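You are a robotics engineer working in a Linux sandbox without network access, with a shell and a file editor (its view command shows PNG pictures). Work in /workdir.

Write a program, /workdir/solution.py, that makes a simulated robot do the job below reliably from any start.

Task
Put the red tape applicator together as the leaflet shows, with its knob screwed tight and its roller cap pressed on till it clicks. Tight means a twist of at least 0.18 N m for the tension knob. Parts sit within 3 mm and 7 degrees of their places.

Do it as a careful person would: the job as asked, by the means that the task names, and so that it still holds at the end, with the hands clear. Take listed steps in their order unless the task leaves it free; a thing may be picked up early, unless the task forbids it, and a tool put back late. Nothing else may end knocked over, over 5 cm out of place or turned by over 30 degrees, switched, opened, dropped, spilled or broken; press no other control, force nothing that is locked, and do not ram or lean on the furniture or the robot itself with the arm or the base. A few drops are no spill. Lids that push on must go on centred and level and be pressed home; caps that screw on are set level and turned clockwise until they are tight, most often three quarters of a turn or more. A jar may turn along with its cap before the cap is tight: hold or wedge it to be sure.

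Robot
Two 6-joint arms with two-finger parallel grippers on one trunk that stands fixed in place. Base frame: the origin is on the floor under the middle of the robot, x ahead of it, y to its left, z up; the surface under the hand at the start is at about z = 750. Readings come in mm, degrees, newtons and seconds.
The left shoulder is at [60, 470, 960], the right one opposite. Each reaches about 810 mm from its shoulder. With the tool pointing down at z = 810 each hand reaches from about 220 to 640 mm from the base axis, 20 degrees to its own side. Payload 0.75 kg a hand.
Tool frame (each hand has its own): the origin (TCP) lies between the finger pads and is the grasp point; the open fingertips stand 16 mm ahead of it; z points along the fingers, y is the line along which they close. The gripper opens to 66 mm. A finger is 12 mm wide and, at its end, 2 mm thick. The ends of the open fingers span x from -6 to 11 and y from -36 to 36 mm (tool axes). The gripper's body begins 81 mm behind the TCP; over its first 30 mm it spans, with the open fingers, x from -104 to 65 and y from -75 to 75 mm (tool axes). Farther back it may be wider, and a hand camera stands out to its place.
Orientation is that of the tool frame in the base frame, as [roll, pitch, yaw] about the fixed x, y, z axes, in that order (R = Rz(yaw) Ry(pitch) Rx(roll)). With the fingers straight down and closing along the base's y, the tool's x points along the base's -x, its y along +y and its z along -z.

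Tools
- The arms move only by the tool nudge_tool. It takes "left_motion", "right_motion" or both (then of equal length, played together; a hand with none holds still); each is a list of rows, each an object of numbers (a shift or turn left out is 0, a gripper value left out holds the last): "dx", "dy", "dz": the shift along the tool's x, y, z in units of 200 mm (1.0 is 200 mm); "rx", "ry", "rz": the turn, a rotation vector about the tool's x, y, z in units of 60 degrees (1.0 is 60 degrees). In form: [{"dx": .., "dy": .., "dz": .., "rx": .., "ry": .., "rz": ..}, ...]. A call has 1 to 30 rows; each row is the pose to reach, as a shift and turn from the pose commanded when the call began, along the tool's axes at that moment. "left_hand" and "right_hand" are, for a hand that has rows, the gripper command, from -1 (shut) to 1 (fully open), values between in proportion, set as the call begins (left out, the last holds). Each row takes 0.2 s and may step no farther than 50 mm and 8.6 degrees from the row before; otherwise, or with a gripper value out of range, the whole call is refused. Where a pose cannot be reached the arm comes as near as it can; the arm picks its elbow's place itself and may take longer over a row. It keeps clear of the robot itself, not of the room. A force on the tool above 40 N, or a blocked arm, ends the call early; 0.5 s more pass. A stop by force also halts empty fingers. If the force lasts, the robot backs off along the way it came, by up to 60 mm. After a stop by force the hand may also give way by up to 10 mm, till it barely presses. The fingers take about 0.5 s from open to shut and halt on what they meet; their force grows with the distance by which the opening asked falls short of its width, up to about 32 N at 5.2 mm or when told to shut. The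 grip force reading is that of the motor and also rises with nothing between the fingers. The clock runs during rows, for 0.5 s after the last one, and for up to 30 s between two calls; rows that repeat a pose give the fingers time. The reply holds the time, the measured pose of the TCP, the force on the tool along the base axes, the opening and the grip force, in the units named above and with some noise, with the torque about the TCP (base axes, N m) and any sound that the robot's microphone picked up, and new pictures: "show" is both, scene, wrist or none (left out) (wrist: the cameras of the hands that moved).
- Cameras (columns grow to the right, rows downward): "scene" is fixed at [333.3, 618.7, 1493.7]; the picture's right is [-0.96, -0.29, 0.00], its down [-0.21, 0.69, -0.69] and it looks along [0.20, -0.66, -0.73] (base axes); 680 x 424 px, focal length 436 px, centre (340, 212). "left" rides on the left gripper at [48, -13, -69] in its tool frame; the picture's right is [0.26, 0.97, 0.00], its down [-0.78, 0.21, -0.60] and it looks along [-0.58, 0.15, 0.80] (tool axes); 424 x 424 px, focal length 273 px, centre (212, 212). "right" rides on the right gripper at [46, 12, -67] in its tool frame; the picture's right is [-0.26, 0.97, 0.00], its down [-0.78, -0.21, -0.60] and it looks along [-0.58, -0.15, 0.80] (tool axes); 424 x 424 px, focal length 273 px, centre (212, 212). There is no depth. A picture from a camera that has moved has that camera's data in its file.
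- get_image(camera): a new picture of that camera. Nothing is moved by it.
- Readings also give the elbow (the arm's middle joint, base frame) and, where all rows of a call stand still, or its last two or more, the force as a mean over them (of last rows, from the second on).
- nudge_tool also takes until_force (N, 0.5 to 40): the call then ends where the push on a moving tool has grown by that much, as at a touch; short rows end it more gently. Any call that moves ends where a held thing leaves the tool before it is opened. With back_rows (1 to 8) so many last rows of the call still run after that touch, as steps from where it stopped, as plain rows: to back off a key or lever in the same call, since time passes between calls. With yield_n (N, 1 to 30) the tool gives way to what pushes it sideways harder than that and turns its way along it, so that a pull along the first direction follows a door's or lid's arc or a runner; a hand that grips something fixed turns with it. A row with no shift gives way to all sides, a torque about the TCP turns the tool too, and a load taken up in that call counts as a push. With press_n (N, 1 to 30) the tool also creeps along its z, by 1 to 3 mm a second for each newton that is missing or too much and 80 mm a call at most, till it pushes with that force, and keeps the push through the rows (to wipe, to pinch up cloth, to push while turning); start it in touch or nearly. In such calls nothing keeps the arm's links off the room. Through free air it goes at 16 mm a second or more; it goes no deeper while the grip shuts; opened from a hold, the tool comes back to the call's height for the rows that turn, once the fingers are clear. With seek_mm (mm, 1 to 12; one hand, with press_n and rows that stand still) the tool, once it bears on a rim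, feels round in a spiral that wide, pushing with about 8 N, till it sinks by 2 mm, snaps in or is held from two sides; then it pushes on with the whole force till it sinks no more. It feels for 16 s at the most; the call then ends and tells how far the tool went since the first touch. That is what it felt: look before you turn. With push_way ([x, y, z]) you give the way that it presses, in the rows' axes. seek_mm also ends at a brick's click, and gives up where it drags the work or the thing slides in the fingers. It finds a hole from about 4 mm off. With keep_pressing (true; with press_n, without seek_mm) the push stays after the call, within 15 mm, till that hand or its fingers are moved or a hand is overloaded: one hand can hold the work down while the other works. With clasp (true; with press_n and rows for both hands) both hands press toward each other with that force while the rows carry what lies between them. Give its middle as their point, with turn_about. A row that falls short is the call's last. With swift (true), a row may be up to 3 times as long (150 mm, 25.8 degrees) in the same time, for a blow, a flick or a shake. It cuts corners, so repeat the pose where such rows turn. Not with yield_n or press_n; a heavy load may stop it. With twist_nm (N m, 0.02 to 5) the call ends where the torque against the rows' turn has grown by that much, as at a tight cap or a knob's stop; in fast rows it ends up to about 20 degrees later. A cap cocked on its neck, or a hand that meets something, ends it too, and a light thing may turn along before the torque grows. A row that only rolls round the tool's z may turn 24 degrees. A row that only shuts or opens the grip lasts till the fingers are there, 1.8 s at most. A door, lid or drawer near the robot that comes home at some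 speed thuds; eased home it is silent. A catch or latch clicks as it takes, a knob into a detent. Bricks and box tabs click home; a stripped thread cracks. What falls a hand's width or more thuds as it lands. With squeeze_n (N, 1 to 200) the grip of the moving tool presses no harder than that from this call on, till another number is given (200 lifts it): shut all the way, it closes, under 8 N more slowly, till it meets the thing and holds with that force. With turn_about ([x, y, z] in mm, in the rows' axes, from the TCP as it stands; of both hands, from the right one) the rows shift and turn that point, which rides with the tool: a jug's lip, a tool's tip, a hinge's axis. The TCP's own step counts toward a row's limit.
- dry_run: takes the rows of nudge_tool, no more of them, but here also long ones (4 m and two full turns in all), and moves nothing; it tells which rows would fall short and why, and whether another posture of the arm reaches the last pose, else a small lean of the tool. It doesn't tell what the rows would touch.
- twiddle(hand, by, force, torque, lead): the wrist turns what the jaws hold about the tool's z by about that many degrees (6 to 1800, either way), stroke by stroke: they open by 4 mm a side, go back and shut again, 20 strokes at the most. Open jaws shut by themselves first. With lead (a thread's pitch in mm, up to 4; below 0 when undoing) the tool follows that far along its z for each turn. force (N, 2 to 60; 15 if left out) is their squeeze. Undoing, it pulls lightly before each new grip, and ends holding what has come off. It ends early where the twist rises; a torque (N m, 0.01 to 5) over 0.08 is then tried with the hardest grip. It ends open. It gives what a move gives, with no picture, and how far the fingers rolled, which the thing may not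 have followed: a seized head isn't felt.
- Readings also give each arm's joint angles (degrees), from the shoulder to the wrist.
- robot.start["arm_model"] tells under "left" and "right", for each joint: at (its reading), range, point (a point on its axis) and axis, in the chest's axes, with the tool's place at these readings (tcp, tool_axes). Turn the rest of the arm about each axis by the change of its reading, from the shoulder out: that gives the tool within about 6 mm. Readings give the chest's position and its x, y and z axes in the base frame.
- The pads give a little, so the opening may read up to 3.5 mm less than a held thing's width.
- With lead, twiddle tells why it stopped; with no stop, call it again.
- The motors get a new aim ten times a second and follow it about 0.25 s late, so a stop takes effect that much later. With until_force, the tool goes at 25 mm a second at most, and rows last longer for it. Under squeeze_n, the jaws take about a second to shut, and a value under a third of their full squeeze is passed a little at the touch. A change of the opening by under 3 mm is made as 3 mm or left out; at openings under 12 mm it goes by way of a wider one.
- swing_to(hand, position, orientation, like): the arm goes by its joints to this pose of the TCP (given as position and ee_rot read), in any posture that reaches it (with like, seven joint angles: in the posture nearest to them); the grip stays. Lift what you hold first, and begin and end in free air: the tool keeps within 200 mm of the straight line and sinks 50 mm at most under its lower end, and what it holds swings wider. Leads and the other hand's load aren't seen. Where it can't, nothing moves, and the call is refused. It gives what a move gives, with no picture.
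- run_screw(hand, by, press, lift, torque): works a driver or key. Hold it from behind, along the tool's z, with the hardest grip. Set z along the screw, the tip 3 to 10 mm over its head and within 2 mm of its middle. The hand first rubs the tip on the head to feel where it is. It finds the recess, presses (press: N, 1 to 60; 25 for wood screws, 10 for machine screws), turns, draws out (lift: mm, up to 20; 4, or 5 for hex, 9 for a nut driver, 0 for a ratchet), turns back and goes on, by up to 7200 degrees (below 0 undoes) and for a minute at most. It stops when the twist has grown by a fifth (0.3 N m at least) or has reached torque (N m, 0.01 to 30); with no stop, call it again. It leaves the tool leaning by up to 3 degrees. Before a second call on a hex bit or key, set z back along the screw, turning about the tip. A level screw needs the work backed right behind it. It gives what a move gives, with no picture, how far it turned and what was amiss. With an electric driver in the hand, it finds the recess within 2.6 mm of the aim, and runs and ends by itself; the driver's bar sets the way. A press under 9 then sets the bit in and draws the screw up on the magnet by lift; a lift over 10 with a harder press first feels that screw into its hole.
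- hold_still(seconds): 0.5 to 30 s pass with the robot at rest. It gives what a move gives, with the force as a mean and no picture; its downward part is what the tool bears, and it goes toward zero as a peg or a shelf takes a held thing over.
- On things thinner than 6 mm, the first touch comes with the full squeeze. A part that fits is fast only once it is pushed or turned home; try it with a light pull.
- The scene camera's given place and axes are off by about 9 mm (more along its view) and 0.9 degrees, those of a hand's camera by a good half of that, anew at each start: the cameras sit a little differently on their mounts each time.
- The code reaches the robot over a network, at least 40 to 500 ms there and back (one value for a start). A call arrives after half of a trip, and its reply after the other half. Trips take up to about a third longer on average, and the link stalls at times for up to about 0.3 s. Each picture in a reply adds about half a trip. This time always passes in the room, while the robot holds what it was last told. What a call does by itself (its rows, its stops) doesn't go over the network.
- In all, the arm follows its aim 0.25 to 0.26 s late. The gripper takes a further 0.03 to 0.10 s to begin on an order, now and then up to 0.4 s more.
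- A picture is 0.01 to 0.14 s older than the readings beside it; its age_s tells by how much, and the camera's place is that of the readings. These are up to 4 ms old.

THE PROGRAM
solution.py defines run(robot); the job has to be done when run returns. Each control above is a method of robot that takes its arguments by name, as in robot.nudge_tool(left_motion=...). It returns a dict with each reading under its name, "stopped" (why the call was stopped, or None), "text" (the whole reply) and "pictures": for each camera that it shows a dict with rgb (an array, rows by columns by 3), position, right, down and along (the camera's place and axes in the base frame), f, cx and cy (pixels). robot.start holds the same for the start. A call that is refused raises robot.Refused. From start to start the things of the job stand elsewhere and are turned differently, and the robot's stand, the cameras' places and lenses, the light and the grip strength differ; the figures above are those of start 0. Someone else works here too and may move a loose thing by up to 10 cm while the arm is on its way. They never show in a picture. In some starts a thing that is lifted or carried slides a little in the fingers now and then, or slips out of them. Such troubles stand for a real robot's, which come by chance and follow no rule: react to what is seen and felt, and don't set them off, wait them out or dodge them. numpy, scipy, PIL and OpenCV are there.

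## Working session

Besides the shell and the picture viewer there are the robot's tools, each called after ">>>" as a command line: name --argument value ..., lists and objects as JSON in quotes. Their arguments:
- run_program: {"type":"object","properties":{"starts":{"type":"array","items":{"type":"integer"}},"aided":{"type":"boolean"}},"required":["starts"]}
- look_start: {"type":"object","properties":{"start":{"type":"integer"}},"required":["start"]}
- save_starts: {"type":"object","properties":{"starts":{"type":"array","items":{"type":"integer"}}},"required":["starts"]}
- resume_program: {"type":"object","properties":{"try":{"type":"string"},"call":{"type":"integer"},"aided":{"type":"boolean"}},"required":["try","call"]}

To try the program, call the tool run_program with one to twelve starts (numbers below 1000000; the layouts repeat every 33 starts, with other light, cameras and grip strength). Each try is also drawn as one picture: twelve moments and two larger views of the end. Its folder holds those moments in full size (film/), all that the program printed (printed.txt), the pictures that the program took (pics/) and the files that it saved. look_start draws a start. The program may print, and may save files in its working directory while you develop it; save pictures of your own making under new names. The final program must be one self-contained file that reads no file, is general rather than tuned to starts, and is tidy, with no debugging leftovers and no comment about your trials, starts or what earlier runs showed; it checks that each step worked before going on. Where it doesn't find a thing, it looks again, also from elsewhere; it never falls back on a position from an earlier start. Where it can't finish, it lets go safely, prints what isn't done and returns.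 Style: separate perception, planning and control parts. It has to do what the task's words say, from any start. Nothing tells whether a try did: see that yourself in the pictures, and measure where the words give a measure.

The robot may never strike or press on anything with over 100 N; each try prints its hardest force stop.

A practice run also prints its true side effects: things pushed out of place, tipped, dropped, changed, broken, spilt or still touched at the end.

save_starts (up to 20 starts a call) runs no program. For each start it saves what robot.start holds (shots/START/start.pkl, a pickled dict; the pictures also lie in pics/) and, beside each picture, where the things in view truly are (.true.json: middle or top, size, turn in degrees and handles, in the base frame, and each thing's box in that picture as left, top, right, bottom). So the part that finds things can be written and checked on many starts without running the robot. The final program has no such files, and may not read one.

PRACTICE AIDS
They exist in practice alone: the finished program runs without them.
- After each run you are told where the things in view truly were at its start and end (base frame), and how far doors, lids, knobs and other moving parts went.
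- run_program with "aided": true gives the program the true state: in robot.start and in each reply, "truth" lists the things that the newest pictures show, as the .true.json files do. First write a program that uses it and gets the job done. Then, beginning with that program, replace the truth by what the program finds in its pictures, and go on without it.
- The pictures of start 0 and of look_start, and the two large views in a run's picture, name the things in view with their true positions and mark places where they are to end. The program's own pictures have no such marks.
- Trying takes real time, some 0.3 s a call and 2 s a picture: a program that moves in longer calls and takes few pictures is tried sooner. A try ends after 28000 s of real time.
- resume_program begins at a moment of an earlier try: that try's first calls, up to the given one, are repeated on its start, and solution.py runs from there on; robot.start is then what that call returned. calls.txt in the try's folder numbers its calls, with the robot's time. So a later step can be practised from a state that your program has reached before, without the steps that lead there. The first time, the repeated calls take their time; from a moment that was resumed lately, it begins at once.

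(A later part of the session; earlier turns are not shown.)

```bash
cd /workdir; grep -v "settle\|ck \|gripped\|seen\|in hand\|  frame\|  cal" runs/016_start0/out.txt | cut -c1-170
```

```text
44 survey frame=[589.4 -29.4] ring=[391.0 73.3] cap=[567.3 -329.0] grip=[609.5 -172.2] tape=[390.7 285.0] hub=[608.9 207.0] holder=[565.3 -251.4] bar=[565.3 -251.4] rolle
44 frame to [390.0 10.0] -90.00 (ring collar)
44  take ring left tilt 0.00 price 0.45 [391.0 73.3 758.0]
57   set down [-1.1 0.0 -0.3]
60  take collar left tilt 7.00 price 2.59 [439.0 18.1 758.0]
77   set down [0.3 0.3 -0.0]
81  take frame right tilt 35.00 price 9.77 [589.4 -29.4 758.0]
85   search frame [589.4 -29.4 758.0] [589.0 -29.6 758.3]
85  take frame right tilt 35.00 price 9.75 [589.0 -29.6 758.0]
89   search frame [589.0 -29.6 758.0] [589.0 -29.8 758.0]
89  take frame right tilt 35.00 price 9.75 [589.0 -29.8 758.0]
93   search frame [589.0 -29.8 758.0] [589.3 -29.5 757.9]
93  take frame right tilt 35.00 price 9.76 [589.3 -29.5 758.0]
97   search frame [589.3 -29.5 758.0] [589.1 -29.5 757.9]
  File "solution.py", line 34, in run
    else: Job(R).run()
          ~~~~~~~~~~^^
  File "/workdir/dev/main.py", line 1593, in run
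    self.assemble()
    ~~~~~~~~~~~~~^^
  File "/workdir/dev/main.py", line 1598, in assemble
    self.bring_frame()
    ~~~~~~~~~~~~~~~~^^
  File "/workdir/dev/main.py", line 1441, in bring_frame
    hand, move = self.take('frame', lambda: plan_move(self.scene, self.arms, 'frame', *frame_stops(self.scene, goal)))
                 ~~~~~~~~~^^^^^^^^^^^^^^^^^^^^^^^^^^^^^^^^^^^^^^^^^^^^^^^^^^^^^^^^^^^^^^^^^^^^^^^^^^^^^^^^^^^^^^^^^^^^
  File "/workdir/dev/main.py", line 1394, in take

97 end t 253.10
```

```bash
cd /workdir && ls && cat build.sh && wc -l src/*.py && cat src/a_geometry.py src/b_things.py
```

```text
build.sh
dev
pics
resume.txt
runs
shots
solution.py
src
start0
v
cd /workdir; cat src/[a-h]_*.py > dev/main.py
  146 src/a_geometry.py
  148 src/b_things.py
  116 src/c_arm.py
  419 src/d_perception.py
  274 src/e_planning.py
  133 src/f_control.py
  368 src/g_job.py
 1604 total
"""Puts the hand tape applicator together as its leaflet shows.

Lengths are in mm, angles in radians unless a name says otherwise, poses are 4 x 4 matrices in the base frame.
The parts of this file: geometry, models of the things and the robot, perception, planning, control, the job.
"""
from collections import namedtuple
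from copy import copy
from itertools import product

import cv2
import numpy as np
from scipy.spatial.transform import Rotation

DEG = np.pi / 180
BOARD_Z = 758.0
BOARD_SIZE = (330.0, 800.0)
SIDES = {'left': 1, 'right': -1}


class Trouble(Exception):
    """A step did not work out."""


# ---------------------------------------------------------------- geometry

def rot(vector):
    return cv2.Rodrigues(np.array(vector, float))[0]


def pose(position=(0, 0, 0), turn=(0, 0, 0)):
    out = np.eye(4)
    out[:3, :3], out[:3, 3] = rot(turn), position
    return out


def flat(x, y, yaw=0.0, z=BOARD_Z):
    return pose((x, y, z), (0, 0, yaw))


def up(height):
    return pose((0, 0, height))


def twist(six):
    return pose(six[:3], six[3:])


def untwist(matrix):
    return np.r_[matrix[:3, 3], Rotation.from_matrix(matrix[:3, :3]).as_rotvec()]


def inv(matrix):
    out = np.eye(4)
    out[:3, :3] = matrix[:3, :3].T
    out[:3, 3] = -out[:3, :3] @ matrix[:3, 3]
    return out


def apply(matrix, points):
    return np.asarray(points, float) @ matrix[:3, :3].T + matrix[:3, 3]


def adjoint(matrix):
    """Carries twists out of the frame that the matrix places."""
    turn = matrix[:3, :3]
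    return np.block([[turn, np.cross(matrix[:3, 3], turn.T).T], [np.zeros((3, 3)), turn]])


def yaw_of(matrix):
    return np.arctan2(matrix[1, 0], matrix[0, 0])


def lean_of(matrix):
    return np.arccos(min(1.0, abs(matrix[2, 2])))


def level(matrix, z=None):
    """The pose set upright, at its own height or this one."""
    return flat(*matrix[:2, 3], yaw_of(matrix), matrix[2, 3] if z is None else z)


def wrap(angle, period=2 * np.pi):
    return (angle + period / 2) % period - period / 2


def norm(vectors):
    return np.linalg.norm(vectors, axis=-1)


def spread(mm, degrees):
    """Standard deviations of a pose; each argument is one number or one per axis."""
    return np.r_[np.broadcast_to(mm, 3), np.broadcast_to(degrees, 3) * DEG]


def pointing(position, heading, tilt=0.0, roll=0.0):
    """Tool pose with the fingers down, tilted toward the heading, which is also the way its camera looks."""
    return pose(position, (0, 0, heading)) @ pose(turn=(roll, 0, 0)) @ pose(turn=(0, np.pi - tilt, 0))


def between(start, end, share):
    step = untwist(inv(start) @ end)
    return start @ twist(step * share)


def polygon(radius, sides=10, centre=(0, 0)):
    angles = np.arange(sides) * 2 * np.pi / sides
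    return radius * np.c_[np.cos(angles), np.sin(angles)] + centre


def rectangle(x0, x1, y0, y1):
    return np.array([(x0, y0), (x1, y0), (x1, y1), (x0, y1)], float)


def at_height(outline, z):
    return np.c_[outline, np.full(len(outline), float(z))]


def loop(points):
    return [(points[i - 1], points[i]) for i in range(len(points))]


class Prism:
    """An upright solid over a convex, counter-clockwise outline."""

    def __init__(self, outline, bottom, top):
        self.outline, self.bottom, self.top = outline, bottom, top
        self.corners = np.r_[at_height(outline, bottom), at_height(outline, top)]
        along = np.roll(outline, -1, 0) - outline
        outward = np.c_[along[:, 1], -along[:, 0]] / norm(along)[:, None]
        self.normals = np.r_[at_height(outward, 0), [(0, 0, 1), (0, 0, -1)]]
        self.offsets = np.r_[(outward * outline).sum(1), top, -bottom]

    def edges(self):
        low, high = np.split(self.corners, 2)
        return loop(low) + loop(high) + list(zip(low, high))

    def hides(self, eye, points, shrink=0.15):
        room = self.offsets - shrink - self.normals @ eye
        rate = (points - eye) @ self.normals.T
        rate[np.abs(rate) < 1e-9] = 1e-9
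        when = room / rate
        return np.where(rate < 0, when, 0).max(1) < np.where(rate > 0, when, 1).min(1).clip(max=1)

    def distance(self, points):
        """A lower bound that is exact in front of each face; negative inside."""
        return (points @ self.normals.T - self.offsets).max(-1)


# ---------------------------------------------------------------- models of the things

class Shape:
    """A thing with its origin under its middle.

    solids: the prisms that have its colour; others: further ones; edges: the lines that show on it;
    rounds: (centre, radius, bottom, top) of round walls, whose outlines depend on the view;
    period: the turn after which it looks the same, 0 if round.
    """

    def __init__(self, solids, edges, rounds=(), period=0, others=()):
        self.solids, self.bodies, self.edges = solids, solids + list(others), np.array(edges, float)
        self.rounds, self.period = rounds, period * DEG
        self.corners = np.vstack([solid.corners for solid in self.bodies])
        self.height, self.radius = self.corners[:, 2].max(), norm(self.corners[:, :2]).max()
        grid = at_height(np.mgrid[-96:97:12, -96:97:12].reshape(2, -1).T, 1.5)
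        self.underside = np.r_[grid[self.distance(grid) < 0] * (1, 1, 0), self.corners[self.corners[:, 2] < 5]]

    def distance(self, points):
        return np.min([solid.distance(points) for solid in self.bodies], 0)

    def edges_from(self, eye):
        sides = []
        for centre, radius, bottom, top in self.rounds:
            x, y = eye[:2] - centre
            for way in (-1, 1):
                angle = np.arctan2(y, x) + way * np.arccos(min(1, radius / np.hypot(x, y)))
                point = centre + radius * np.array([np.cos(angle), np.sin(angle)])
                sides.append(((*point, bottom), (*point, top)))
        return np.r_[self.edges, np.reshape(sides, (-1, 2, 3))]


def circle(radius, z, centre=(0, 0)):
    return loop(at_height(polygon(radius, 40 if radius > 20 else 24 if radius > 6 else 12, centre), z))


def round_shape(radius, height, bore):
    edges = circle(radius, 0) + circle(radius, height) + circle(bore, height)
    return Shape([Prism(polygon(radius, 24), 0, height)], edges, [(np.zeros(2), radius, 0, height)])


def box_shape(length, width, height, period=180):
    solid = Prism(rectangle(-length / 2, length / 2, -width / 2, width / 2), 0, height)
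    return Shape([solid], solid.edges(), period=period)


def knob_shape():
    body = Prism(polygon(16, 12), 4.1, 16)
    return Shape([body, Prism(polygon(10, 12), 0, 4.1)], body.edges() + circle(4.25, 16), period=30)


def tape_shape():
    outer, inner = polygon(50.55, 64), polygon(38.3, 64)
    solids = [Prism(np.r_[outer[np.arange(k - 5, k + 1)], inner[[k, k - 5]]], 0, 48) for k in range(0, 64, 4)]
    edges = circle(50.55, 0) + circle(50.55, 48) + circle(40.7, 48) + circle(37.9, 48)
    return Shape(solids, edges, [(np.zeros(2), 50.55, 0, 48)])


def cap_shape():
    solids = [Prism(polygon(7.5, 24), 0, 11.9), Prism(polygon(5.3, 24), 0, 14)]
    return Shape(solids, circle(7.5, 0) + circle(7.5, 11.9), [(np.zeros(2), 7.5, 0, 11.9)])


def hub_shape():
    solids = [Prism(polygon(43, 40), 0, 3), Prism(polygon(11, 24), 0, 53)]
    solids += [Prism(outline, 0, top) for half, top in ((37.1, 34), (33, 42.3))
               for outline in (rectangle(-half, half, -1.4, 1.4), rectangle(-1.4, 1.4, -half, half))]
    edges = circle(43, 3) + circle(43, 0) + circle(11, 53) + circle(4.5, 53)
    for quarter, y in product(range(4), (-1.4, 1.4)):
        fin = [(11, y, 42.3), (33, y, 42.3), (37.1, y, 34), (37.1, y, 3)]
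        edges += loop(apply(flat(0, 0, quarter * 90 * DEG, 0), fin))[1:]
    return Shape(solids, edges, period=90)


SPINDLE, SPINDLE_TOP = np.array([-25.13, -11.37]), 83.0
PIN, PIN_TOP = np.array([58.03, 10.6]), 65.8
SOCKET, SOCKET_TOP = np.array([71.0, 41.7]), 19.7
NOTCH, NOTCH_FLOOR = np.array([-21.12, 50.0]), 55.67
PLATE_TOP = 2.85


def frame_shape():
    plate = np.array([(85, 51.25), (-85, 51.25), (-79.09, 0.74), (-57.02, -41.3), (-25.17, -51.25), (4.84, -39.28),
                      (72.65, 0.54), (85.3, 34.65)])
    socket = Prism(rectangle(57.15, 84.75, 36.28, 47.06), PLATE_TOP, SOCKET_TOP)
    wall = [(-80.8, PLATE_TOP), (-80.8, 61.67), (-57.53, 61.67), (-57.53, NOTCH_FLOOR), (15.29, NOTCH_FLOOR),
            (15.29, 61.67), (42.47, 61.67), (42.47, PLATE_TOP)]
    inner, outer = (np.array([(x, y, z) for x, z in wall]) for y in (48.74, 51.25))
    edges = (loop(at_height(plate, PLATE_TOP)) + loop(at_height(plate, 0)) + socket.edges()[4:]
             + loop(at_height(rectangle(60.5, 81.5, 39.78, 43.67), SOCKET_TOP))
             + loop(inner)[1:] + loop(outer)[1:] + list(zip(inner, outer))[1:-1]
             + circle(3.15, SPINDLE_TOP, SPINDLE) + circle(2.12, PIN_TOP, PIN))
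    solids = [Prism(plate, 0, PLATE_TOP), socket] + [
        Prism(rectangle(x0, x1, 48.74, 51.25), 0, top)
        for x0, x1, top in ((-80.8, 42.47, NOTCH_FLOOR), (-80.8, -57.53, 61.67), (15.29, 42.47, 61.67))]
    rods = [(SPINDLE, 3.83, 20, SPINDLE_TOP - 2), (PIN, 2.87, 20, PIN_TOP - 2)]
    others = [Prism(polygon(radius - 0.1, 12, centre), 0, top + 1) for centre, radius, _, top in rods]
    return Shape(solids, edges, rods, 360, others)


SHAPES = {
    'frame': frame_shape(),
    'ring': round_shape(16, 8, 4.5),
    'hub': hub_shape(),
    'tape': tape_shape(),
    'collar': round_shape(13.05, 8, 4.45),
    'knob': knob_shape(),
    'roller': round_shape(11, 54, 3.5),
    'cap': cap_shape(),
    'holder': box_shape(69.8, 49.8, 20),
    'bar': box_shape(19.6, 2.9, 60, 360),
    'grip': box_shape(69.5, 12.4, 41.4),
}


# In the leaflet's order: where on the frame each part goes, the height of its seat, and the height of what guides it.
SEATS = {
    'ring': (SPINDLE, PLATE_TOP, SPINDLE_TOP),
    'hub': (SPINDLE, PLATE_TOP + 8, SPINDLE_TOP),
    'tape': (SPINDLE, PLATE_TOP + 11, PLATE_TOP + 50.3),
    'collar': (SPINDLE, PLATE_TOP + 61, SPINDLE_TOP),
    'knob': (SPINDLE, PLATE_TOP + 69, SPINDLE_TOP),
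    'roller': (PIN, PLATE_TOP, PIN_TOP),
    'cap': (PIN, PLATE_TOP + 54.5, PIN_TOP),
    'bar': (SOCKET, PLATE_TOP, SOCKET_TOP),
    'grip': (NOTCH, 20.0, NOTCH_FLOOR),
}


class Scene:
    """Where the things are: loose ones in the base frame, mounted ones in the frame's axes."""

    def __init__(self):
        self.board, self.loose, self.mounted = None, {}, {}

    def places(self):
        on_frame = self.mounted.items() if 'frame' in self.loose else ()
        return {**self.loose, **{name: self.loose['frame'] @ seat for name, seat in on_frame}}

    def others(self, *names):
        return [(name, place) for name, place in self.places().items() if name not in names]

    def within_board(self, points):
        """How far inside the board's border these points lie."""
        local = (points[..., :2] - self.board[:2, 3]) @ self.board[:2, :2]
        return (np.array(BOARD_SIZE) / 2 - np.abs(local)).min(-1)
```

```bash
cd /workdir && cat src/c_arm.py src/d_perception.py
```

```text
# ---------------------------------------------------------------- model of the robot

MOUNTS = {'left': pose((47.9, -12.6, -69.7), np.array([-31.18, -24.0, 72.42]) * DEG),
          'right': pose((47.9, 12.6, -69.5), np.array([-25.69, -33.39, 100.8]) * DEG)}
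FULL_OPENING = 66.0
TIP = np.array([4.0, 0.0, 16.0])


def finger_corners(opening, depth):
    """Corners of the cross-section of the finger on the tool's +y side, this far behind its end."""
    inner, outer = opening / 2 + 0.1 * depth, opening / 2 + 2.12 + 0.429 * depth
    return np.array([(x, y, TIP[2] - depth) for x in (8.86 + 0.204 * depth, -0.89 - 0.361 * depth)
                     for y in (inner - 0.045, outer)])


def finger_points(opening):
    corners = np.array([finger_corners(opening, depth) for depth in (0, 3, 6, 10, 14, 19, 25, 32, 40, 50, 60, 70)])
    points = np.concatenate([corners, (corners[:, :2] + corners[:, 2:]) / 2], 1).reshape(-1, 3)
    return np.r_[points, points * (1, -1, 1)]


BODY_POINTS = np.r_[np.mgrid[-104:65:13j, -75:75:11j, -81:-81:1j].reshape(3, -1).T,
                    np.mgrid[-104:90:5j, -75:75:4j, -160:-120:2j].reshape(3, -1).T,
                    np.mgrid[36:64:3j, -36:36:6j, -57:-57:1j].reshape(3, -1).T]


class Arm:
    """Kinematics of one arm: as its motors read, and as it truly stands once calibrated."""
    JOINTS = [0, 1, 3, 4, 5, 6]
    HAND_LENGTH = 200.0
    # Expected errors of the joints' zeros, the shoulder's place and the tool's place.
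    ERROR_SPREAD = np.r_[np.array([1, 0.7, 0.7, 2.5, 1.5, 2.5]) * DEG, spread(3, 0.4), spread(0.8, 0.3)]

    def __init__(self, start, side):
        model, chest = start['arm_model'][side], np.array(start['chest position'])
        self.side = side
        self.rest = np.radians(model['at'])[self.JOINTS]
        self.limits = np.radians(model['range'])[self.JOINTS]
        self.points = np.array(model['point'])[self.JOINTS] + chest
        self.axes = np.array(model['axis'])[self.JOINTS]
        self.axes /= norm(self.axes)[:, None]
        self.tool = pose(model['tcp'] + chest, Rotation.from_matrix(np.transpose(model['tool_axes'])).as_rotvec())
        self.shoulder = self.points[1]
        self.errors = np.zeros(18)
        self.mount, self.board_tone = MOUNTS[side], None

    def chain(self, joints):
        """The tool's pose as read, and each joint's twist in the base frame."""
        place, axes, points = np.eye(4), [], []
        for axis, point, angle in zip(self.axes, self.points, joints - self.rest):
            axes.append(place[:3, :3] @ axis)
            points.append(apply(place, point))
            step = pose(turn=axis * angle)
            step[:3, 3] = point - step[:3, :3] @ point
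            place = place @ step
        return place @ self.tool, np.c_[np.cross(points, axes), axes].T

    def jacobian(self, joints):
        """Shift and turn of the tool along the base axes for each joint."""
        place, twists = self.chain(joints)
        return adjoint(pose(-place[:3, 3])) @ twists

    def unchain(self, goal, joints):
        """Joints near the given ones that read as this pose, or None."""
        weight = spread(1, 200 / DEG)
        for _ in range(30):
            place, twists = self.chain(joints)
            miss = untwist(goal @ inv(place))
            miss[:3] = goal[:3, 3] - place[:3, 3]
            if norm(miss * weight) < 0.01:
                return joints
            rate = weight[:, None] * (adjoint(pose(-place[:3, 3])) @ twists)
            step = np.linalg.solve(rate.T @ rate + 4 * np.eye(6), rate.T @ (miss * weight))
            joints = joints + step / max(1, np.abs(step).max() / 0.4)
        return None

    def read(self, reply):
        """The joints, taken from the tool's pose, which is read more finely than they are."""
        joints = np.radians(reply[self.side + '_joint angles'])[self.JOINTS]
        turn = Rotation.from_euler('xyz', reply[self.side + '_ee_rot'], degrees=True).as_rotvec()
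        finer = self.unchain(pose(reply[self.side + '_position'], turn), joints)
        return joints if finer is None else finer

    def base_error(self):
        return pose(self.shoulder) @ twist(self.errors[6:12]) @ pose(-self.shoulder)

    def place(self, joints):
        return self.base_error() @ self.chain(joints + self.errors[:6])[0] @ twist(self.errors[12:])

    def error_twists(self, joints):
        """How each of the calibrated errors moves the hand."""
        place, twists = self.chain(joints + self.errors[:6])
        return np.c_[twists, adjoint(pose(self.shoulder)), adjoint(place)]

    def stretch(self, goal):
        """Distance from the shoulder to the wrist."""
        return norm(goal[..., :3, 3] - self.HAND_LENGTH * goal[..., :3, 2] - self.shoulder)

    def solve(self, goal, near=None):
        """Joints that truly bring the tool to the goal, or None."""
        seed = near
        if near is None:
            x, y, _ = goal[:3, 3] - self.HAND_LENGTH * goal[:3, 2] - self.shoulder
            seed = np.array([-np.arctan2(y, x) * np.sign(-self.axes[0, 2]), 25 * DEG, 85 * DEG, 0, 70 * DEG, 0])
            seed[5] = untwist(inv(self.chain(seed)[0]) @ goal)[5] * np.sign(self.axes[5] @ self.tool[:3, 2])
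        joints = self.unchain(inv(self.base_error()) @ goal @ inv(twist(self.errors[12:])), seed + self.errors[:6])
        if joints is None:
            return None
        joints = joints - self.errors[:6]
        if near is None:
            joints[5] = wrap(joints[5])
        margin = (8 if near is None else 1) * DEG
        inside = (joints > self.limits[:, 0] + margin) & (joints < self.limits[:, 1] - margin)
        return joints if inside.all() else None


# ---------------------------------------------------------------- perception

def sample(image, pixels):
    where = (pixels - 0.5).astype(np.float32)
    return cv2.remap(image, where[..., 0], where[..., 1], cv2.INTER_LINEAR, borderMode=cv2.BORDER_REPLICATE)


def find_edges(image, pixels, normals, reach, polarity=None):
    """Offset along each normal to the best step in the image, and that step's size."""
    offsets = np.arange(-reach - 1.5, reach + 1.51, 0.5)
    lines = pixels[:, None] + offsets[:, None] * normals[:, None]
    profile = sum(sample(image, lines + k * (normals[:, None, ::-1] * (-1, 1))) for k in (-1, 0, 1)) / 3
    steps, offsets = profile[:, 3:] - profile[:, :-3], (offsets[3:] + offsets[:-3]) / 2
    steps = norm(steps) if polarity is None else steps * polarity[:, None]
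    before, here, after = steps[:, :-2], steps[:, 1:-1], steps[:, 2:]
    score = np.where((here >= before) & (here > after), here * np.exp(-0.5 * (offsets[1:-1] / reach) ** 2), 0)
    best = np.arange(len(pixels)), score.argmax(1)
    bend = np.minimum(before[best] - 2 * here[best] + after[best], -1e-9)
    fine = np.clip(0.5 * (before[best] - after[best]) / bend, -1, 1) * 0.5
    return offsets[1:-1][best[1]] + fine, np.where(score[best] > 0, here[best], 0)


class Picture:
    """A hand camera's picture; the camera's place follows the arm's calibration."""

    def __init__(self, arm, reply, held=None):
        data = reply['pictures'][arm.side]
        self.arm, self.joints, self.opening = arm, arm.read(reply), reply[arm.side + '_gripper_width']
        self.raw, self.focal, self.centre = data['rgb'], data['f'], np.array([data['cx'], data['cy']])
        self.size, self.held = np.array(self.raw.shape[1::-1]), held

    def foreseen(self, joints, opening, held):
        """This camera's geometry with the hand in another state."""
        other = copy(self)
        other.joints, other.opening, other.held = joints, opening, held
        return other

    def smooth(self, blur=0.5):
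        return cv2.GaussianBlur(self.raw.astype(np.float32), (0, 0), blur)

    def tool(self):
        return self.arm.place(self.joints)

    def camera(self):
        return self.tool() @ self.arm.mount

    def project(self, points):
        """Pixels of points given in the camera's axes."""
        return points[..., :2] / np.maximum(points[..., 2:], 1) * self.focal + self.centre

    def rays(self, pixels):
        return np.c_[(pixels - self.centre) / self.focal, np.ones(len(pixels))]

    def on_plane(self, pixel, z):
        camera = self.camera()
        ray = camera[:3, :3] @ self.rays(np.array([pixel]))[0]
        return camera[:3, 3] + ray * (z - camera[2, 3]) / min(ray[2], -0.05)

    def silhouette(self, clouds, grow=0):
        """Mask of the convex hulls of these point sets, given in the camera's axes."""
        mask = np.zeros(self.raw.shape[:2], np.uint8)
        for cloud in clouds:
            hull = cv2.convexHull(((self.project(cloud) - 0.5).clip(-3000, 3000) * 8).round().astype(np.int32))
            cv2.fillConvexPoly(mask, hull, 1, shift=3)
        return cv2.dilate(mask, np.ones((2 * grow + 1,) * 2, np.uint8)) > 0

    def covered(self, with_held=True):
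        """Where the hand itself, or what it holds, is in the way."""
        finger = np.r_[finger_corners(self.opening, 0), finger_corners(self.opening, 50),
                       finger_corners(self.opening, 78)[2:]]
        clouds = [finger, finger * (1, -1, 1)]
        if with_held and self.held:
            clouds += [apply(self.held[1], solid.corners) for solid in SHAPES[self.held[0]].bodies]
        return self.silhouette([apply(inv(self.arm.mount), cloud) for cloud in clouds], 4)

    def shows(self, pixels, covered):
        inside = ((pixels > 4) & (pixels < self.size - 4)).all(-1)
        column, row = np.moveaxis(np.where(inside[..., None], pixels, 0).astype(int), -1, 0)
        return inside & ~covered[row, column]

    def edge_rates(self, points, normals):
        """How far edge points move along their normals for a twist in the camera's axes."""
        rate = np.c_[normals, -(normals * points[:, :2]).sum(1) / points[:, 2]] * self.focal / points[:, 2:]
        return np.c_[rate, np.cross(points, rate)]


def fit_mount(picture):
    """Finds how the camera sits on the hand from the outlines of the open fingers."""
    lines = []
    for way in (1, -1):
        near, far = (finger_corners(picture.opening, depth) * (1, way, 1) for depth in (0, 1))
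        for start, step, lengths, outward in ((near[1], far[1] - near[1], np.linspace(2, 26, 25), -way),
                                              (near[2], far[2] - near[2], np.linspace(2, 45, 30), way),
                                              (near[0], near[2] - near[0], np.linspace(0.15, 0.85, 12), way)):
            lines += [(start + step * length, start + step * (length + 0.01 * outward)) for length in lengths]

    def outline(mount):
        points = apply(inv(mount), lines)
        pixels = picture.project(points)
        along = pixels[:, 1] - pixels[:, 0]
        return points[:, 0], pixels[:, 0], along[:, ::-1] * (-1, 1) / norm(along)[:, None]

    nominal = MOUNTS[picture.arm.side]
    points, _, normals = outline(nominal)
    shifts = np.array(list(product(range(-10, 11), range(-10, 11), range(-16, 17, 2))), float)
    pixels, light = picture.project(points - shifts[:, None]), np.log(picture.smooth(1.5).max(2) + 12)
    contrast = (sample(light, pixels + 4 * normals) - sample(light, pixels - 4 * normals)).clip(-0.3, 0.5)
    error = np.r_[shifts[contrast.sum(1).argmax()], 0, 0, 0]
    grey, prior = picture.smooth(0.6).mean(2), np.diag(spread((3, 3, 6), 0.3) ** -2)
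    for reach in (6, 4, 4, 3, 3, 2, 2, 2, 2):
        points, pixels, normals = outline(nominal @ twist(error))
        image, least = (np.log(grey + 12), 0.15) if reach > 3 else (grey, 6)
        offset, step = find_edges(image, pixels, normals, reach, np.ones(len(pixels)))
        weight = 3 * (step > least) * (pixels < picture.size - 3).all(1) / (1 + (4 * offset / reach) ** 2)
        rate = -picture.edge_rates(points, normals)
        error += np.linalg.solve(rate.T * weight @ rate + prior, rate.T @ (weight * offset) - prior @ error)
    return nominal @ twist(error), np.mean((step > least) & (np.abs(offset) < 0.6))


def tones(picture):
    """Logarithms of red over green, blue over green and green."""
    red, green, blue = np.log(picture.smooth(0.8) + 8).transpose(2, 0, 1)
    return np.dstack([red - green, blue - green, green])


def over(value, level, width=0.06):
    return np.clip((value - level) / width + 0.5, 0, 1)


def likeness(picture, name):
    """For each pixel, from 0 to 1, how much its colour is that of the named thing."""
    if name == 'frame':
        red, green, blue = picture.smooth(0.8).transpose(2, 0, 1)
        return over(np.minimum(red - green, red - 2 * green + blue) / (red + 15), 0.12, 0.2)
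    red, blue, light = (tones(picture) - picture.arm.board_tone).transpose(2, 0, 1)
    grey = over(blue - red, 0.14, 0.14) * over(0.48, blue) * over(red, -0.3) * over(0.1, red)
    if name == 'ring':
        return over(-0.3, red, 0.4) * over(0.3, blue, 0.2)
    if name == 'cap':
        return over(blue, 0.42, 0.3) * over(-0.15, red)
    if name == 'hub':
        return grey * over(light, -1.15, 0.3)
    if name in ('knob', 'roller'):
        return np.maximum(grey * over(-0.35, light, 0.2), over(-1.3, light, 0.3) * over(0.2, red))
    if name == 'tape':
        return np.maximum(over(red - blue, 0.25, 0.2) * over(blue, -0.65, 0.2) * over(0.35, red), grey)
    if name == 'holder':
        return over(red + 0.35 * blue, 0.035, 0.04) * over(0.3, red) * over(0.3, np.abs(blue)) * over(0, light, 0.2)
    yellow = over(-0.33 if name == 'collar' else -0.42, blue, 0.35)
    return np.maximum(yellow, over(light, 0.5, 0.2)) if name == 'collar' else yellow


def belief(mm, degrees, axes=np.eye(4)):
    """Inverse covariance of a thing's pose, from its spreads along and about axes that are placed on the thing."""
    carry = adjoint(inv(axes))
    return carry.T * spread(mm, degrees) ** -2.0 @ carry


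class Sight:
    """How a thing at a given pose shows in a picture, where the hand and other things may hide it."""

    def __init__(self, picture, name, place, others=(), in_hand=False):
        self.picture, self.name, self.shape, self.place, self.others = picture, name, SHAPES[name], place, others
        self.camera, self.covered = picture.camera(), picture.covered(not in_hand)

    def visible_edges(self):
        """Edge points in the camera's axes, their pixels and normals, and on which side an outline has the thing."""
        seen = inv(self.camera) @ self.place
        eye, project = inv(seen)[:3, 3], self.picture.project
        edges = self.shape.edges_from(eye)
        ends = project(apply(seen, edges))
        counts = np.clip(norm(ends[:, 1] - ends[:, 0]) / 3, 1, 100).round().astype(int)
        index = np.repeat(np.arange(len(edges)), counts)
        share = (np.arange(len(index)) - (np.cumsum(counts) - counts)[index] + 0.5) / counts[index]
        own = edges[index, 0] + share[:, None] * (edges[index, 1] - edges[index, 0])
        points = apply(seen, own)
        keep = self.picture.shows(project(points), self.covered) & (points[:, 2] > 20)
        for solid in self.shape.bodies:
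            keep &= ~solid.hides(eye, own)
        for name, place in self.others:
            change = inv(place) @ self.place
            for solid in SHAPES[name].bodies:
                keep &= ~solid.hides(apply(change, eye), apply(change, own), -1.0)
        points, along = points[keep], (ends[:, 1] - ends[:, 0])[index[keep]]
        pixels, normals = project(points), along[:, ::-1] * (-1, 1) / (norm(along)[:, None] + 1e-9)
        beside = [apply(inv(seen), self.picture.rays(pixels + way * 0.7 * normals) * 2000) for way in (1, -1)]
        hits = [np.any([solid.hides(eye, far, 0) for solid in self.shape.solids], 0) for far in beside]
        return points, pixels, normals, hits[0] * 1.0 - hits[1]

    def rates(self, points, normals):
        return self.picture.edge_rates(points, normals) @ adjoint(inv(self.camera) @ self.place)

    def doubt(self, point, prior):
        """How uncertain a fit would leave this point of the thing."""
        points, _, normals, polarity = self.visible_edges()
        rate, carry = self.rates(points, normals), adjoint(pose(-np.asarray(point)))[:3]
        information = rate.T * np.where(polarity != 0, 0.5, 0.2) @ rate
        return np.sqrt(np.trace(carry @ np.linalg.inv(information + prior) @ carry.T))


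class Fit(Sight):
    """A thing's pose in a picture, found by laying its model's edges on those that show.

    place: the pose; information: its inverse covariance in the thing's axes, from the picture alone;
    count: the outline's points in view; support: the share of them that lie on an edge of the picture;
    agreement: that share of all edge points.
    """

    def __init__(self, picture, name, guess, prior, others=(), coarse=(8, 6, 4, 3), in_hand=False):
        super().__init__(picture, name, guess, others, in_hand)
        self.guess, self.count, self.support, self.agreement, self.information = guess, 0, 0.0, 0.0, np.zeros((6, 6))
        self.colour, self.likeness = picture.smooth(), likeness(picture, name) if coarse and name != 'bar' else None
        for reach in tuple(coarse) + (2.5, 2, 1.5, 1.5, 1.2):
            points, pixels, normals, polarity = self.visible_edges()
            if len(points) < 8:
                return
            offset, found = self.measure(pixels, normals, polarity, reach)
            rate = self.rates(points, normals)
            weight = found / (1 + ((2 if reach > 2.5 else 4) * offset / reach) ** 2) / (0.4 * reach) ** 2
            self.information = rate.T * weight @ rate
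            pull = rate.T @ (weight * offset) + prior @ untwist(inv(self.place) @ guess)
            self.place = self.place @ twist(np.linalg.solve(self.information + prior, pull))
        close = found & (np.abs(offset) < 0.7)
        self.count, self.agreement = int((polarity != 0).sum()), close.mean()
        self.support = close[polarity != 0].sum() / max(self.count, 1)

    def measure(self, pixels, normals, polarity, reach):
        if reach > 2.5 and self.likeness is not None:
            offset, step = find_edges(self.likeness, pixels, normals, reach, polarity)
            return offset, step > 0.1
        offset, step = find_edges(self.colour, pixels, normals, reach)
        return offset, step > 5


def best_fit(picture, name, guesses, prior, others=(), in_hand=False):
    """The best of the fits from these guesses, each tried with and without a search by colour."""
    fits = []
    for guess, coarse in product(guesses, ((8, 6, 4, 3), ())):
        if not any(min(fit.support, fit.agreement) > 0.85 for fit in fits):
            fits.append(Fit(picture, name, guess, prior, others, coarse, in_hand))
    return max(fits, key=lambda fit: fit.support + fit.agreement)


GRID = 2.0
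WORK_AREA = np.dstack(np.meshgrid(np.arange(130, 780, GRID), np.arange(-640, 640, GRID)))


def from_above(pictures, images, area, z):
    """Weighted sum of these images, laid on a level plane, and the sum of the weights."""
    total, weights = 0, 0
    for picture, image in zip(pictures, images):
        points = apply(inv(picture.camera()), np.dstack([area, np.full(area.shape[:2], z)]))
        pixels = picture.project(points)
        weight = np.float32(picture.shows(pixels, picture.covered()) * (300 / norm(points)) ** 2)
        total, weights = total + (sample(image, pixels).T * weight.T).T, weights + weight
    return total, weights


def board_tone(pictures):
    """The board's colour to this camera: the median over the middle of the work area."""
    total, weights = from_above(pictures, map(tones, pictures), WORK_AREA[150:-150, 70:-100], BOARD_Z)
    return np.median(total[weights > 0] / weights[weights > 0, None], 0).astype(np.float32)


def find_board(pictures):
    """Pose of the rectangle along whose border the colour steps most clearly from the board's to another."""
    total, weights = from_above(pictures, [tones(p) - p.arm.board_tone for p in pictures], WORK_AREA, BOARD_Z)
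    unlike = np.minimum(norm(total / (weights[..., None] + 1e-6) / (0.1, 0.1, 0.5)), 1.5)
    unlike = np.where(weights > 0, unlike, 0.5).astype(np.float32)
    area, found = np.dstack(np.mgrid[-230:231, -120:121][::-1]) * GRID, []
    for yaw in np.arange(-8, 8.1, 0.5) * DEG:
        outside = (np.abs(area @ rot((0, 0, yaw))[:2, :2]) - np.array(BOARD_SIZE) / 2).max(2)
        border = np.float32(np.clip(outside / GRID, -1, 1) * np.exp(-(outside / 8) ** 2))
        score = cv2.filter2D(unlike - 0.5, -1, border, borderType=cv2.BORDER_CONSTANT)
        found.append((score.max(), flat(*WORK_AREA.reshape(-1, 2)[score.argmax()], yaw)))
    return max(found, key=lambda entry: entry[0])[1]


def spots(pictures, name, allowed, count):
    """The likeliest places of a thing, at any turn: its colour fills its sections, and not the ring around them."""
    shape, likes, score = SHAPES[name], [likeness(picture, name) for picture in pictures], 0
    steps = int((shape.radius + 12) / GRID)
    radius = norm(np.dstack(np.mgrid[-steps:steps + 1, -steps:steps + 1])) * GRID
    rows, columns = (np.flatnonzero(allowed.any(axis)) for axis in (1, 0))
    window = np.s_[max(rows[0] - steps, 0):rows[-1] + steps, max(columns[0] - steps, 0):columns[-1] + steps]
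    area, radii = WORK_AREA[window], np.arange(0, shape.radius + 3, 1.0)
    heights = [1.5] if name == 'frame' else [1.5, 0.5 * shape.height, 0.8 * shape.height]
    for z in heights:
        share = [np.mean(shape.distance(at_height(polygon(r, 60), z)) < 0) for r in radii]
        total, weights = from_above(pictures, likes, area, BOARD_Z + z)
        reach = radii[np.flatnonzero(share)[-1]]
        for sign, kernel in ((1, np.interp(radius, radii, share)), (-0.8, (radius > reach + 2) & (radius < reach + 11))):
            filled, seen = (cv2.filter2D(image, -1, np.float32(kernel / kernel.sum())) for image in (total, weights))
            score = score + sign * filled / (seen + 0.15) / len(heights)
    score, found = np.where(allowed[window], score, 0), []
    while len(found) < count and score.max() > 0.12:
        found.append(area.reshape(-1, 2)[score.argmax()])
        score[norm(area - found[-1]) < shape.radius + 8] = 0
    return found


def matches(picture, name, spot, leeway, step):
    """Slides the thing's silhouette over its colour near a spot; gives (score, pose) for each turn, best first."""
    shape, back, clear = SHAPES[name], inv(picture.camera()), np.float32(~picture.covered())
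    pad, found = 300, []
    like, clear = np.pad(likeness(picture, name) * clear, pad), np.pad(clear, pad)
    middle = np.array([*spot, BOARD_Z + shape.height / 4])
    pixel, scale = picture.project(apply(back, middle)), picture.focal / max(apply(back, middle)[2], 50)
    reach, band = int(leeway * scale) + 1, int(np.clip(0.2 * shape.radius, 4, 12) * scale) + 1
    for yaw in np.arange(0, shape.period, step) if shape.period else [0]:
        clouds = [picture.project(apply(back @ flat(*spot, yaw), solid.corners)) for solid in shape.solids]
        low, high = np.vstack(clouds).min(0).astype(int) - band - 1, np.vstack(clouds).max(0).astype(int) + band + 2
        (x0, y0), (x1, y1) = low - reach + pad, high + reach + pad
        if min(x0, y0) < 0 or max(x1, y1) > len(like):
            continue
        inside = np.zeros((high - low)[::-1], np.float32)
        for cloud in clouds:
            cv2.fillConvexPoly(inside, cv2.convexHull(((cloud - 0.5 - low) * 8).astype(np.int32)), 1.0, shift=3)
        score = 0
        for sign, stamp in ((1, inside), (-1, cv2.dilate(inside, np.ones((2 * band + 1,) * 2)) - inside)):
            filled, seen = (cv2.matchTemplate(image[y0:y1, x0:x1], stamp, cv2.TM_CCORR) for image in (like, clear))
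            score = score + sign * filled / (0.85 * seen + 0.15 * stamp.sum())
        _, best, _, shift = cv2.minMaxLoc(score)
        found.append((best, flat(*picture.on_plane(pixel + shift - reach, middle[2])[:2], yaw)))
    return sorted(found, key=lambda entry: -entry[0])


def locate(picture, name, spot, others=(), rough=False):
    """The best fit of a thing that stands near this spot, or None; rough is for an arm not yet calibrated."""
    shape, fits = SHAPES[name], []
    prior = belief(25, 7) if rough else belief((6, 6, 1.5), (0.4, 0.4, 8))
    coarse = (24, 18, 14, 12, 10, 8, 6, 5, 4, 3) if rough else (5, 3)
    tries, apart = (9, 5 * DEG) if name == 'hub' else (4, min(25 * DEG, shape.period / 4))
    for _, place in matches(picture, name, spot, max(0.7 * shape.radius, 8), 30 * DEG)[:1]:
        spot = place[:2, 3]
    for score, place in matches(picture, name, spot, max(0.3 * shape.radius, 5), 10 * DEG):
        fresh = all(abs(wrap(yaw_of(place) - yaw_of(fit.guess), shape.period)) > apart for fit in fits)
        if score > 0.25 and fresh and len(fits) < tries and all(fit.agreement < 0.9 for fit in fits):
            fits.append(Fit(picture, name, place, prior, others, coarse))
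            fits[-1].merit = score + fits[-1].support + 2 * fits[-1].agreement
    fits = [fit for fit in fits if fit.count > (70 if name == 'frame' else 10) and fit.support > 0.55]
    return max(fits, key=lambda fit: fit.merit, default=None)


def find_frame(picture, others=(), guess=None):
    """The frame's fit, at the guess or wherever else in this picture it is, or None."""
    if guess is not None:
        fit = Fit(picture, 'frame', guess, belief(6, 2), others, (12, 8, 6, 4, 3))
        if fit.count > 50 and min(fit.support, fit.agreement) > 0.72:
            return fit
    for spot in spots([picture], 'frame', np.ones(WORK_AREA.shape[:2], bool), 3):
        fit = locate(picture, 'frame', spot, others, rough=True)
        if fit:
            return fit
    return None


def find_thing(pictures, name, allowed, others):
    """The best fit of a thing in any of these pictures, or None."""
    fits = []
    for spot in spots(pictures, name, allowed, 3):
        middle = np.array([*spot, BOARD_Z + SHAPES[name].height / 2])
        views = [(norm(p.camera()[:3, 3] - middle), p) for p in pictures
                 if p.shows(p.project(apply(inv(p.camera()), middle)), p.covered())]
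        fits += [locate(picture, name, spot, others) for _, picture in sorted(views, key=lambda view: view[0])[:3]]
    return max(filter(None, fits), key=lambda fit: fit.merit, default=None)


class Calibration:
    """Finds both arms' errors from sightings of the frame, which lies flat on the board."""
    NOISE = np.diag(spread(0.25, 0.08) ** 2)

    def __init__(self, arms):
        self.arms, self.sightings, self.stands = list(arms), [], []

    def add(self, fit, moved=False):
        """Takes a sighting in, as of the frame where it last stood or, if that fits far better, in a new place."""
        if min(fit.support, fit.agreement) < 0.7:
            return
        seen = inv(fit.camera) @ fit.place
        carry = adjoint(seen)
        scatter = carry @ np.linalg.inv(fit.information + 1e-6 * np.eye(6)) @ carry.T + self.NOISE
        sighting = (fit.picture.arm, fit.picture.joints, seen, np.linalg.cholesky(np.linalg.inv(scatter)).T)
        errors, stands, sightings, trials = [arm.errors for arm in self.arms], self.stands, self.sightings, []
        for anew in (False, True)[moved or not stands:]:
            self.restore(errors, stands + [level(fit.place, BOARD_Z)] * anew, sightings)
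            self.sightings = sightings + [(*sighting, len(self.stands) - 1)]
            trials.append((self.solve() + 25 * anew, [arm.errors for arm in self.arms], self.stands, self.sightings))
        self.restore(*min(trials, key=lambda trial: trial[0])[1:])
        self.solve()

    def restore(self, errors, stands, sightings):
        self.stands, self.sightings = stands, sightings
        for arm, error in zip(self.arms, errors):
            arm.errors = error

    def solve(self):
        size = 36 + 3 * len(self.stands)
        prior = np.r_[Arm.ERROR_SPREAD, Arm.ERROR_SPREAD, np.full(size - 36, 1e3)] ** -2
        for leniency in (1e4, 1e3, 200, 50, 25, 25, 25):
            state = np.r_[self.arms[0].errors, self.arms[1].errors, np.zeros(size - 36)]
            normal, pull, cost = np.diag(prior), -prior * state, prior @ state ** 2
            for arm, joints, seen, whiten, stand in self.sightings:
                back, first = inv(arm.place(joints) @ arm.mount), 18 * self.arms.index(arm)
                miss = whiten @ untwist(seen @ inv(back @ self.stands[stand]))
                twists = np.c_[-arm.error_twists(joints), adjoint(self.stands[stand])[:, (0, 1, 5)]]
                rate, index = whiten @ adjoint(back) @ twists, np.r_[first:first + 18, 36 + 3 * stand + np.arange(3)]
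                weight = 1 / (1 + miss @ miss / leniency)
                normal[np.ix_(index, index)] += weight * rate.T @ rate
                pull[index] += weight * rate.T @ miss
                cost -= leniency * np.log(weight)
            step = np.linalg.solve(normal, pull)
            for arm, change in zip(self.arms, (step[:18], step[18:36])):
                arm.errors = arm.errors + change
            self.stands = [place @ flat(*change, z=0) for place, change in zip(self.stands, step[36:].reshape(-1, 3))]
        self.covariance = np.linalg.inv(normal)
        return cost
```

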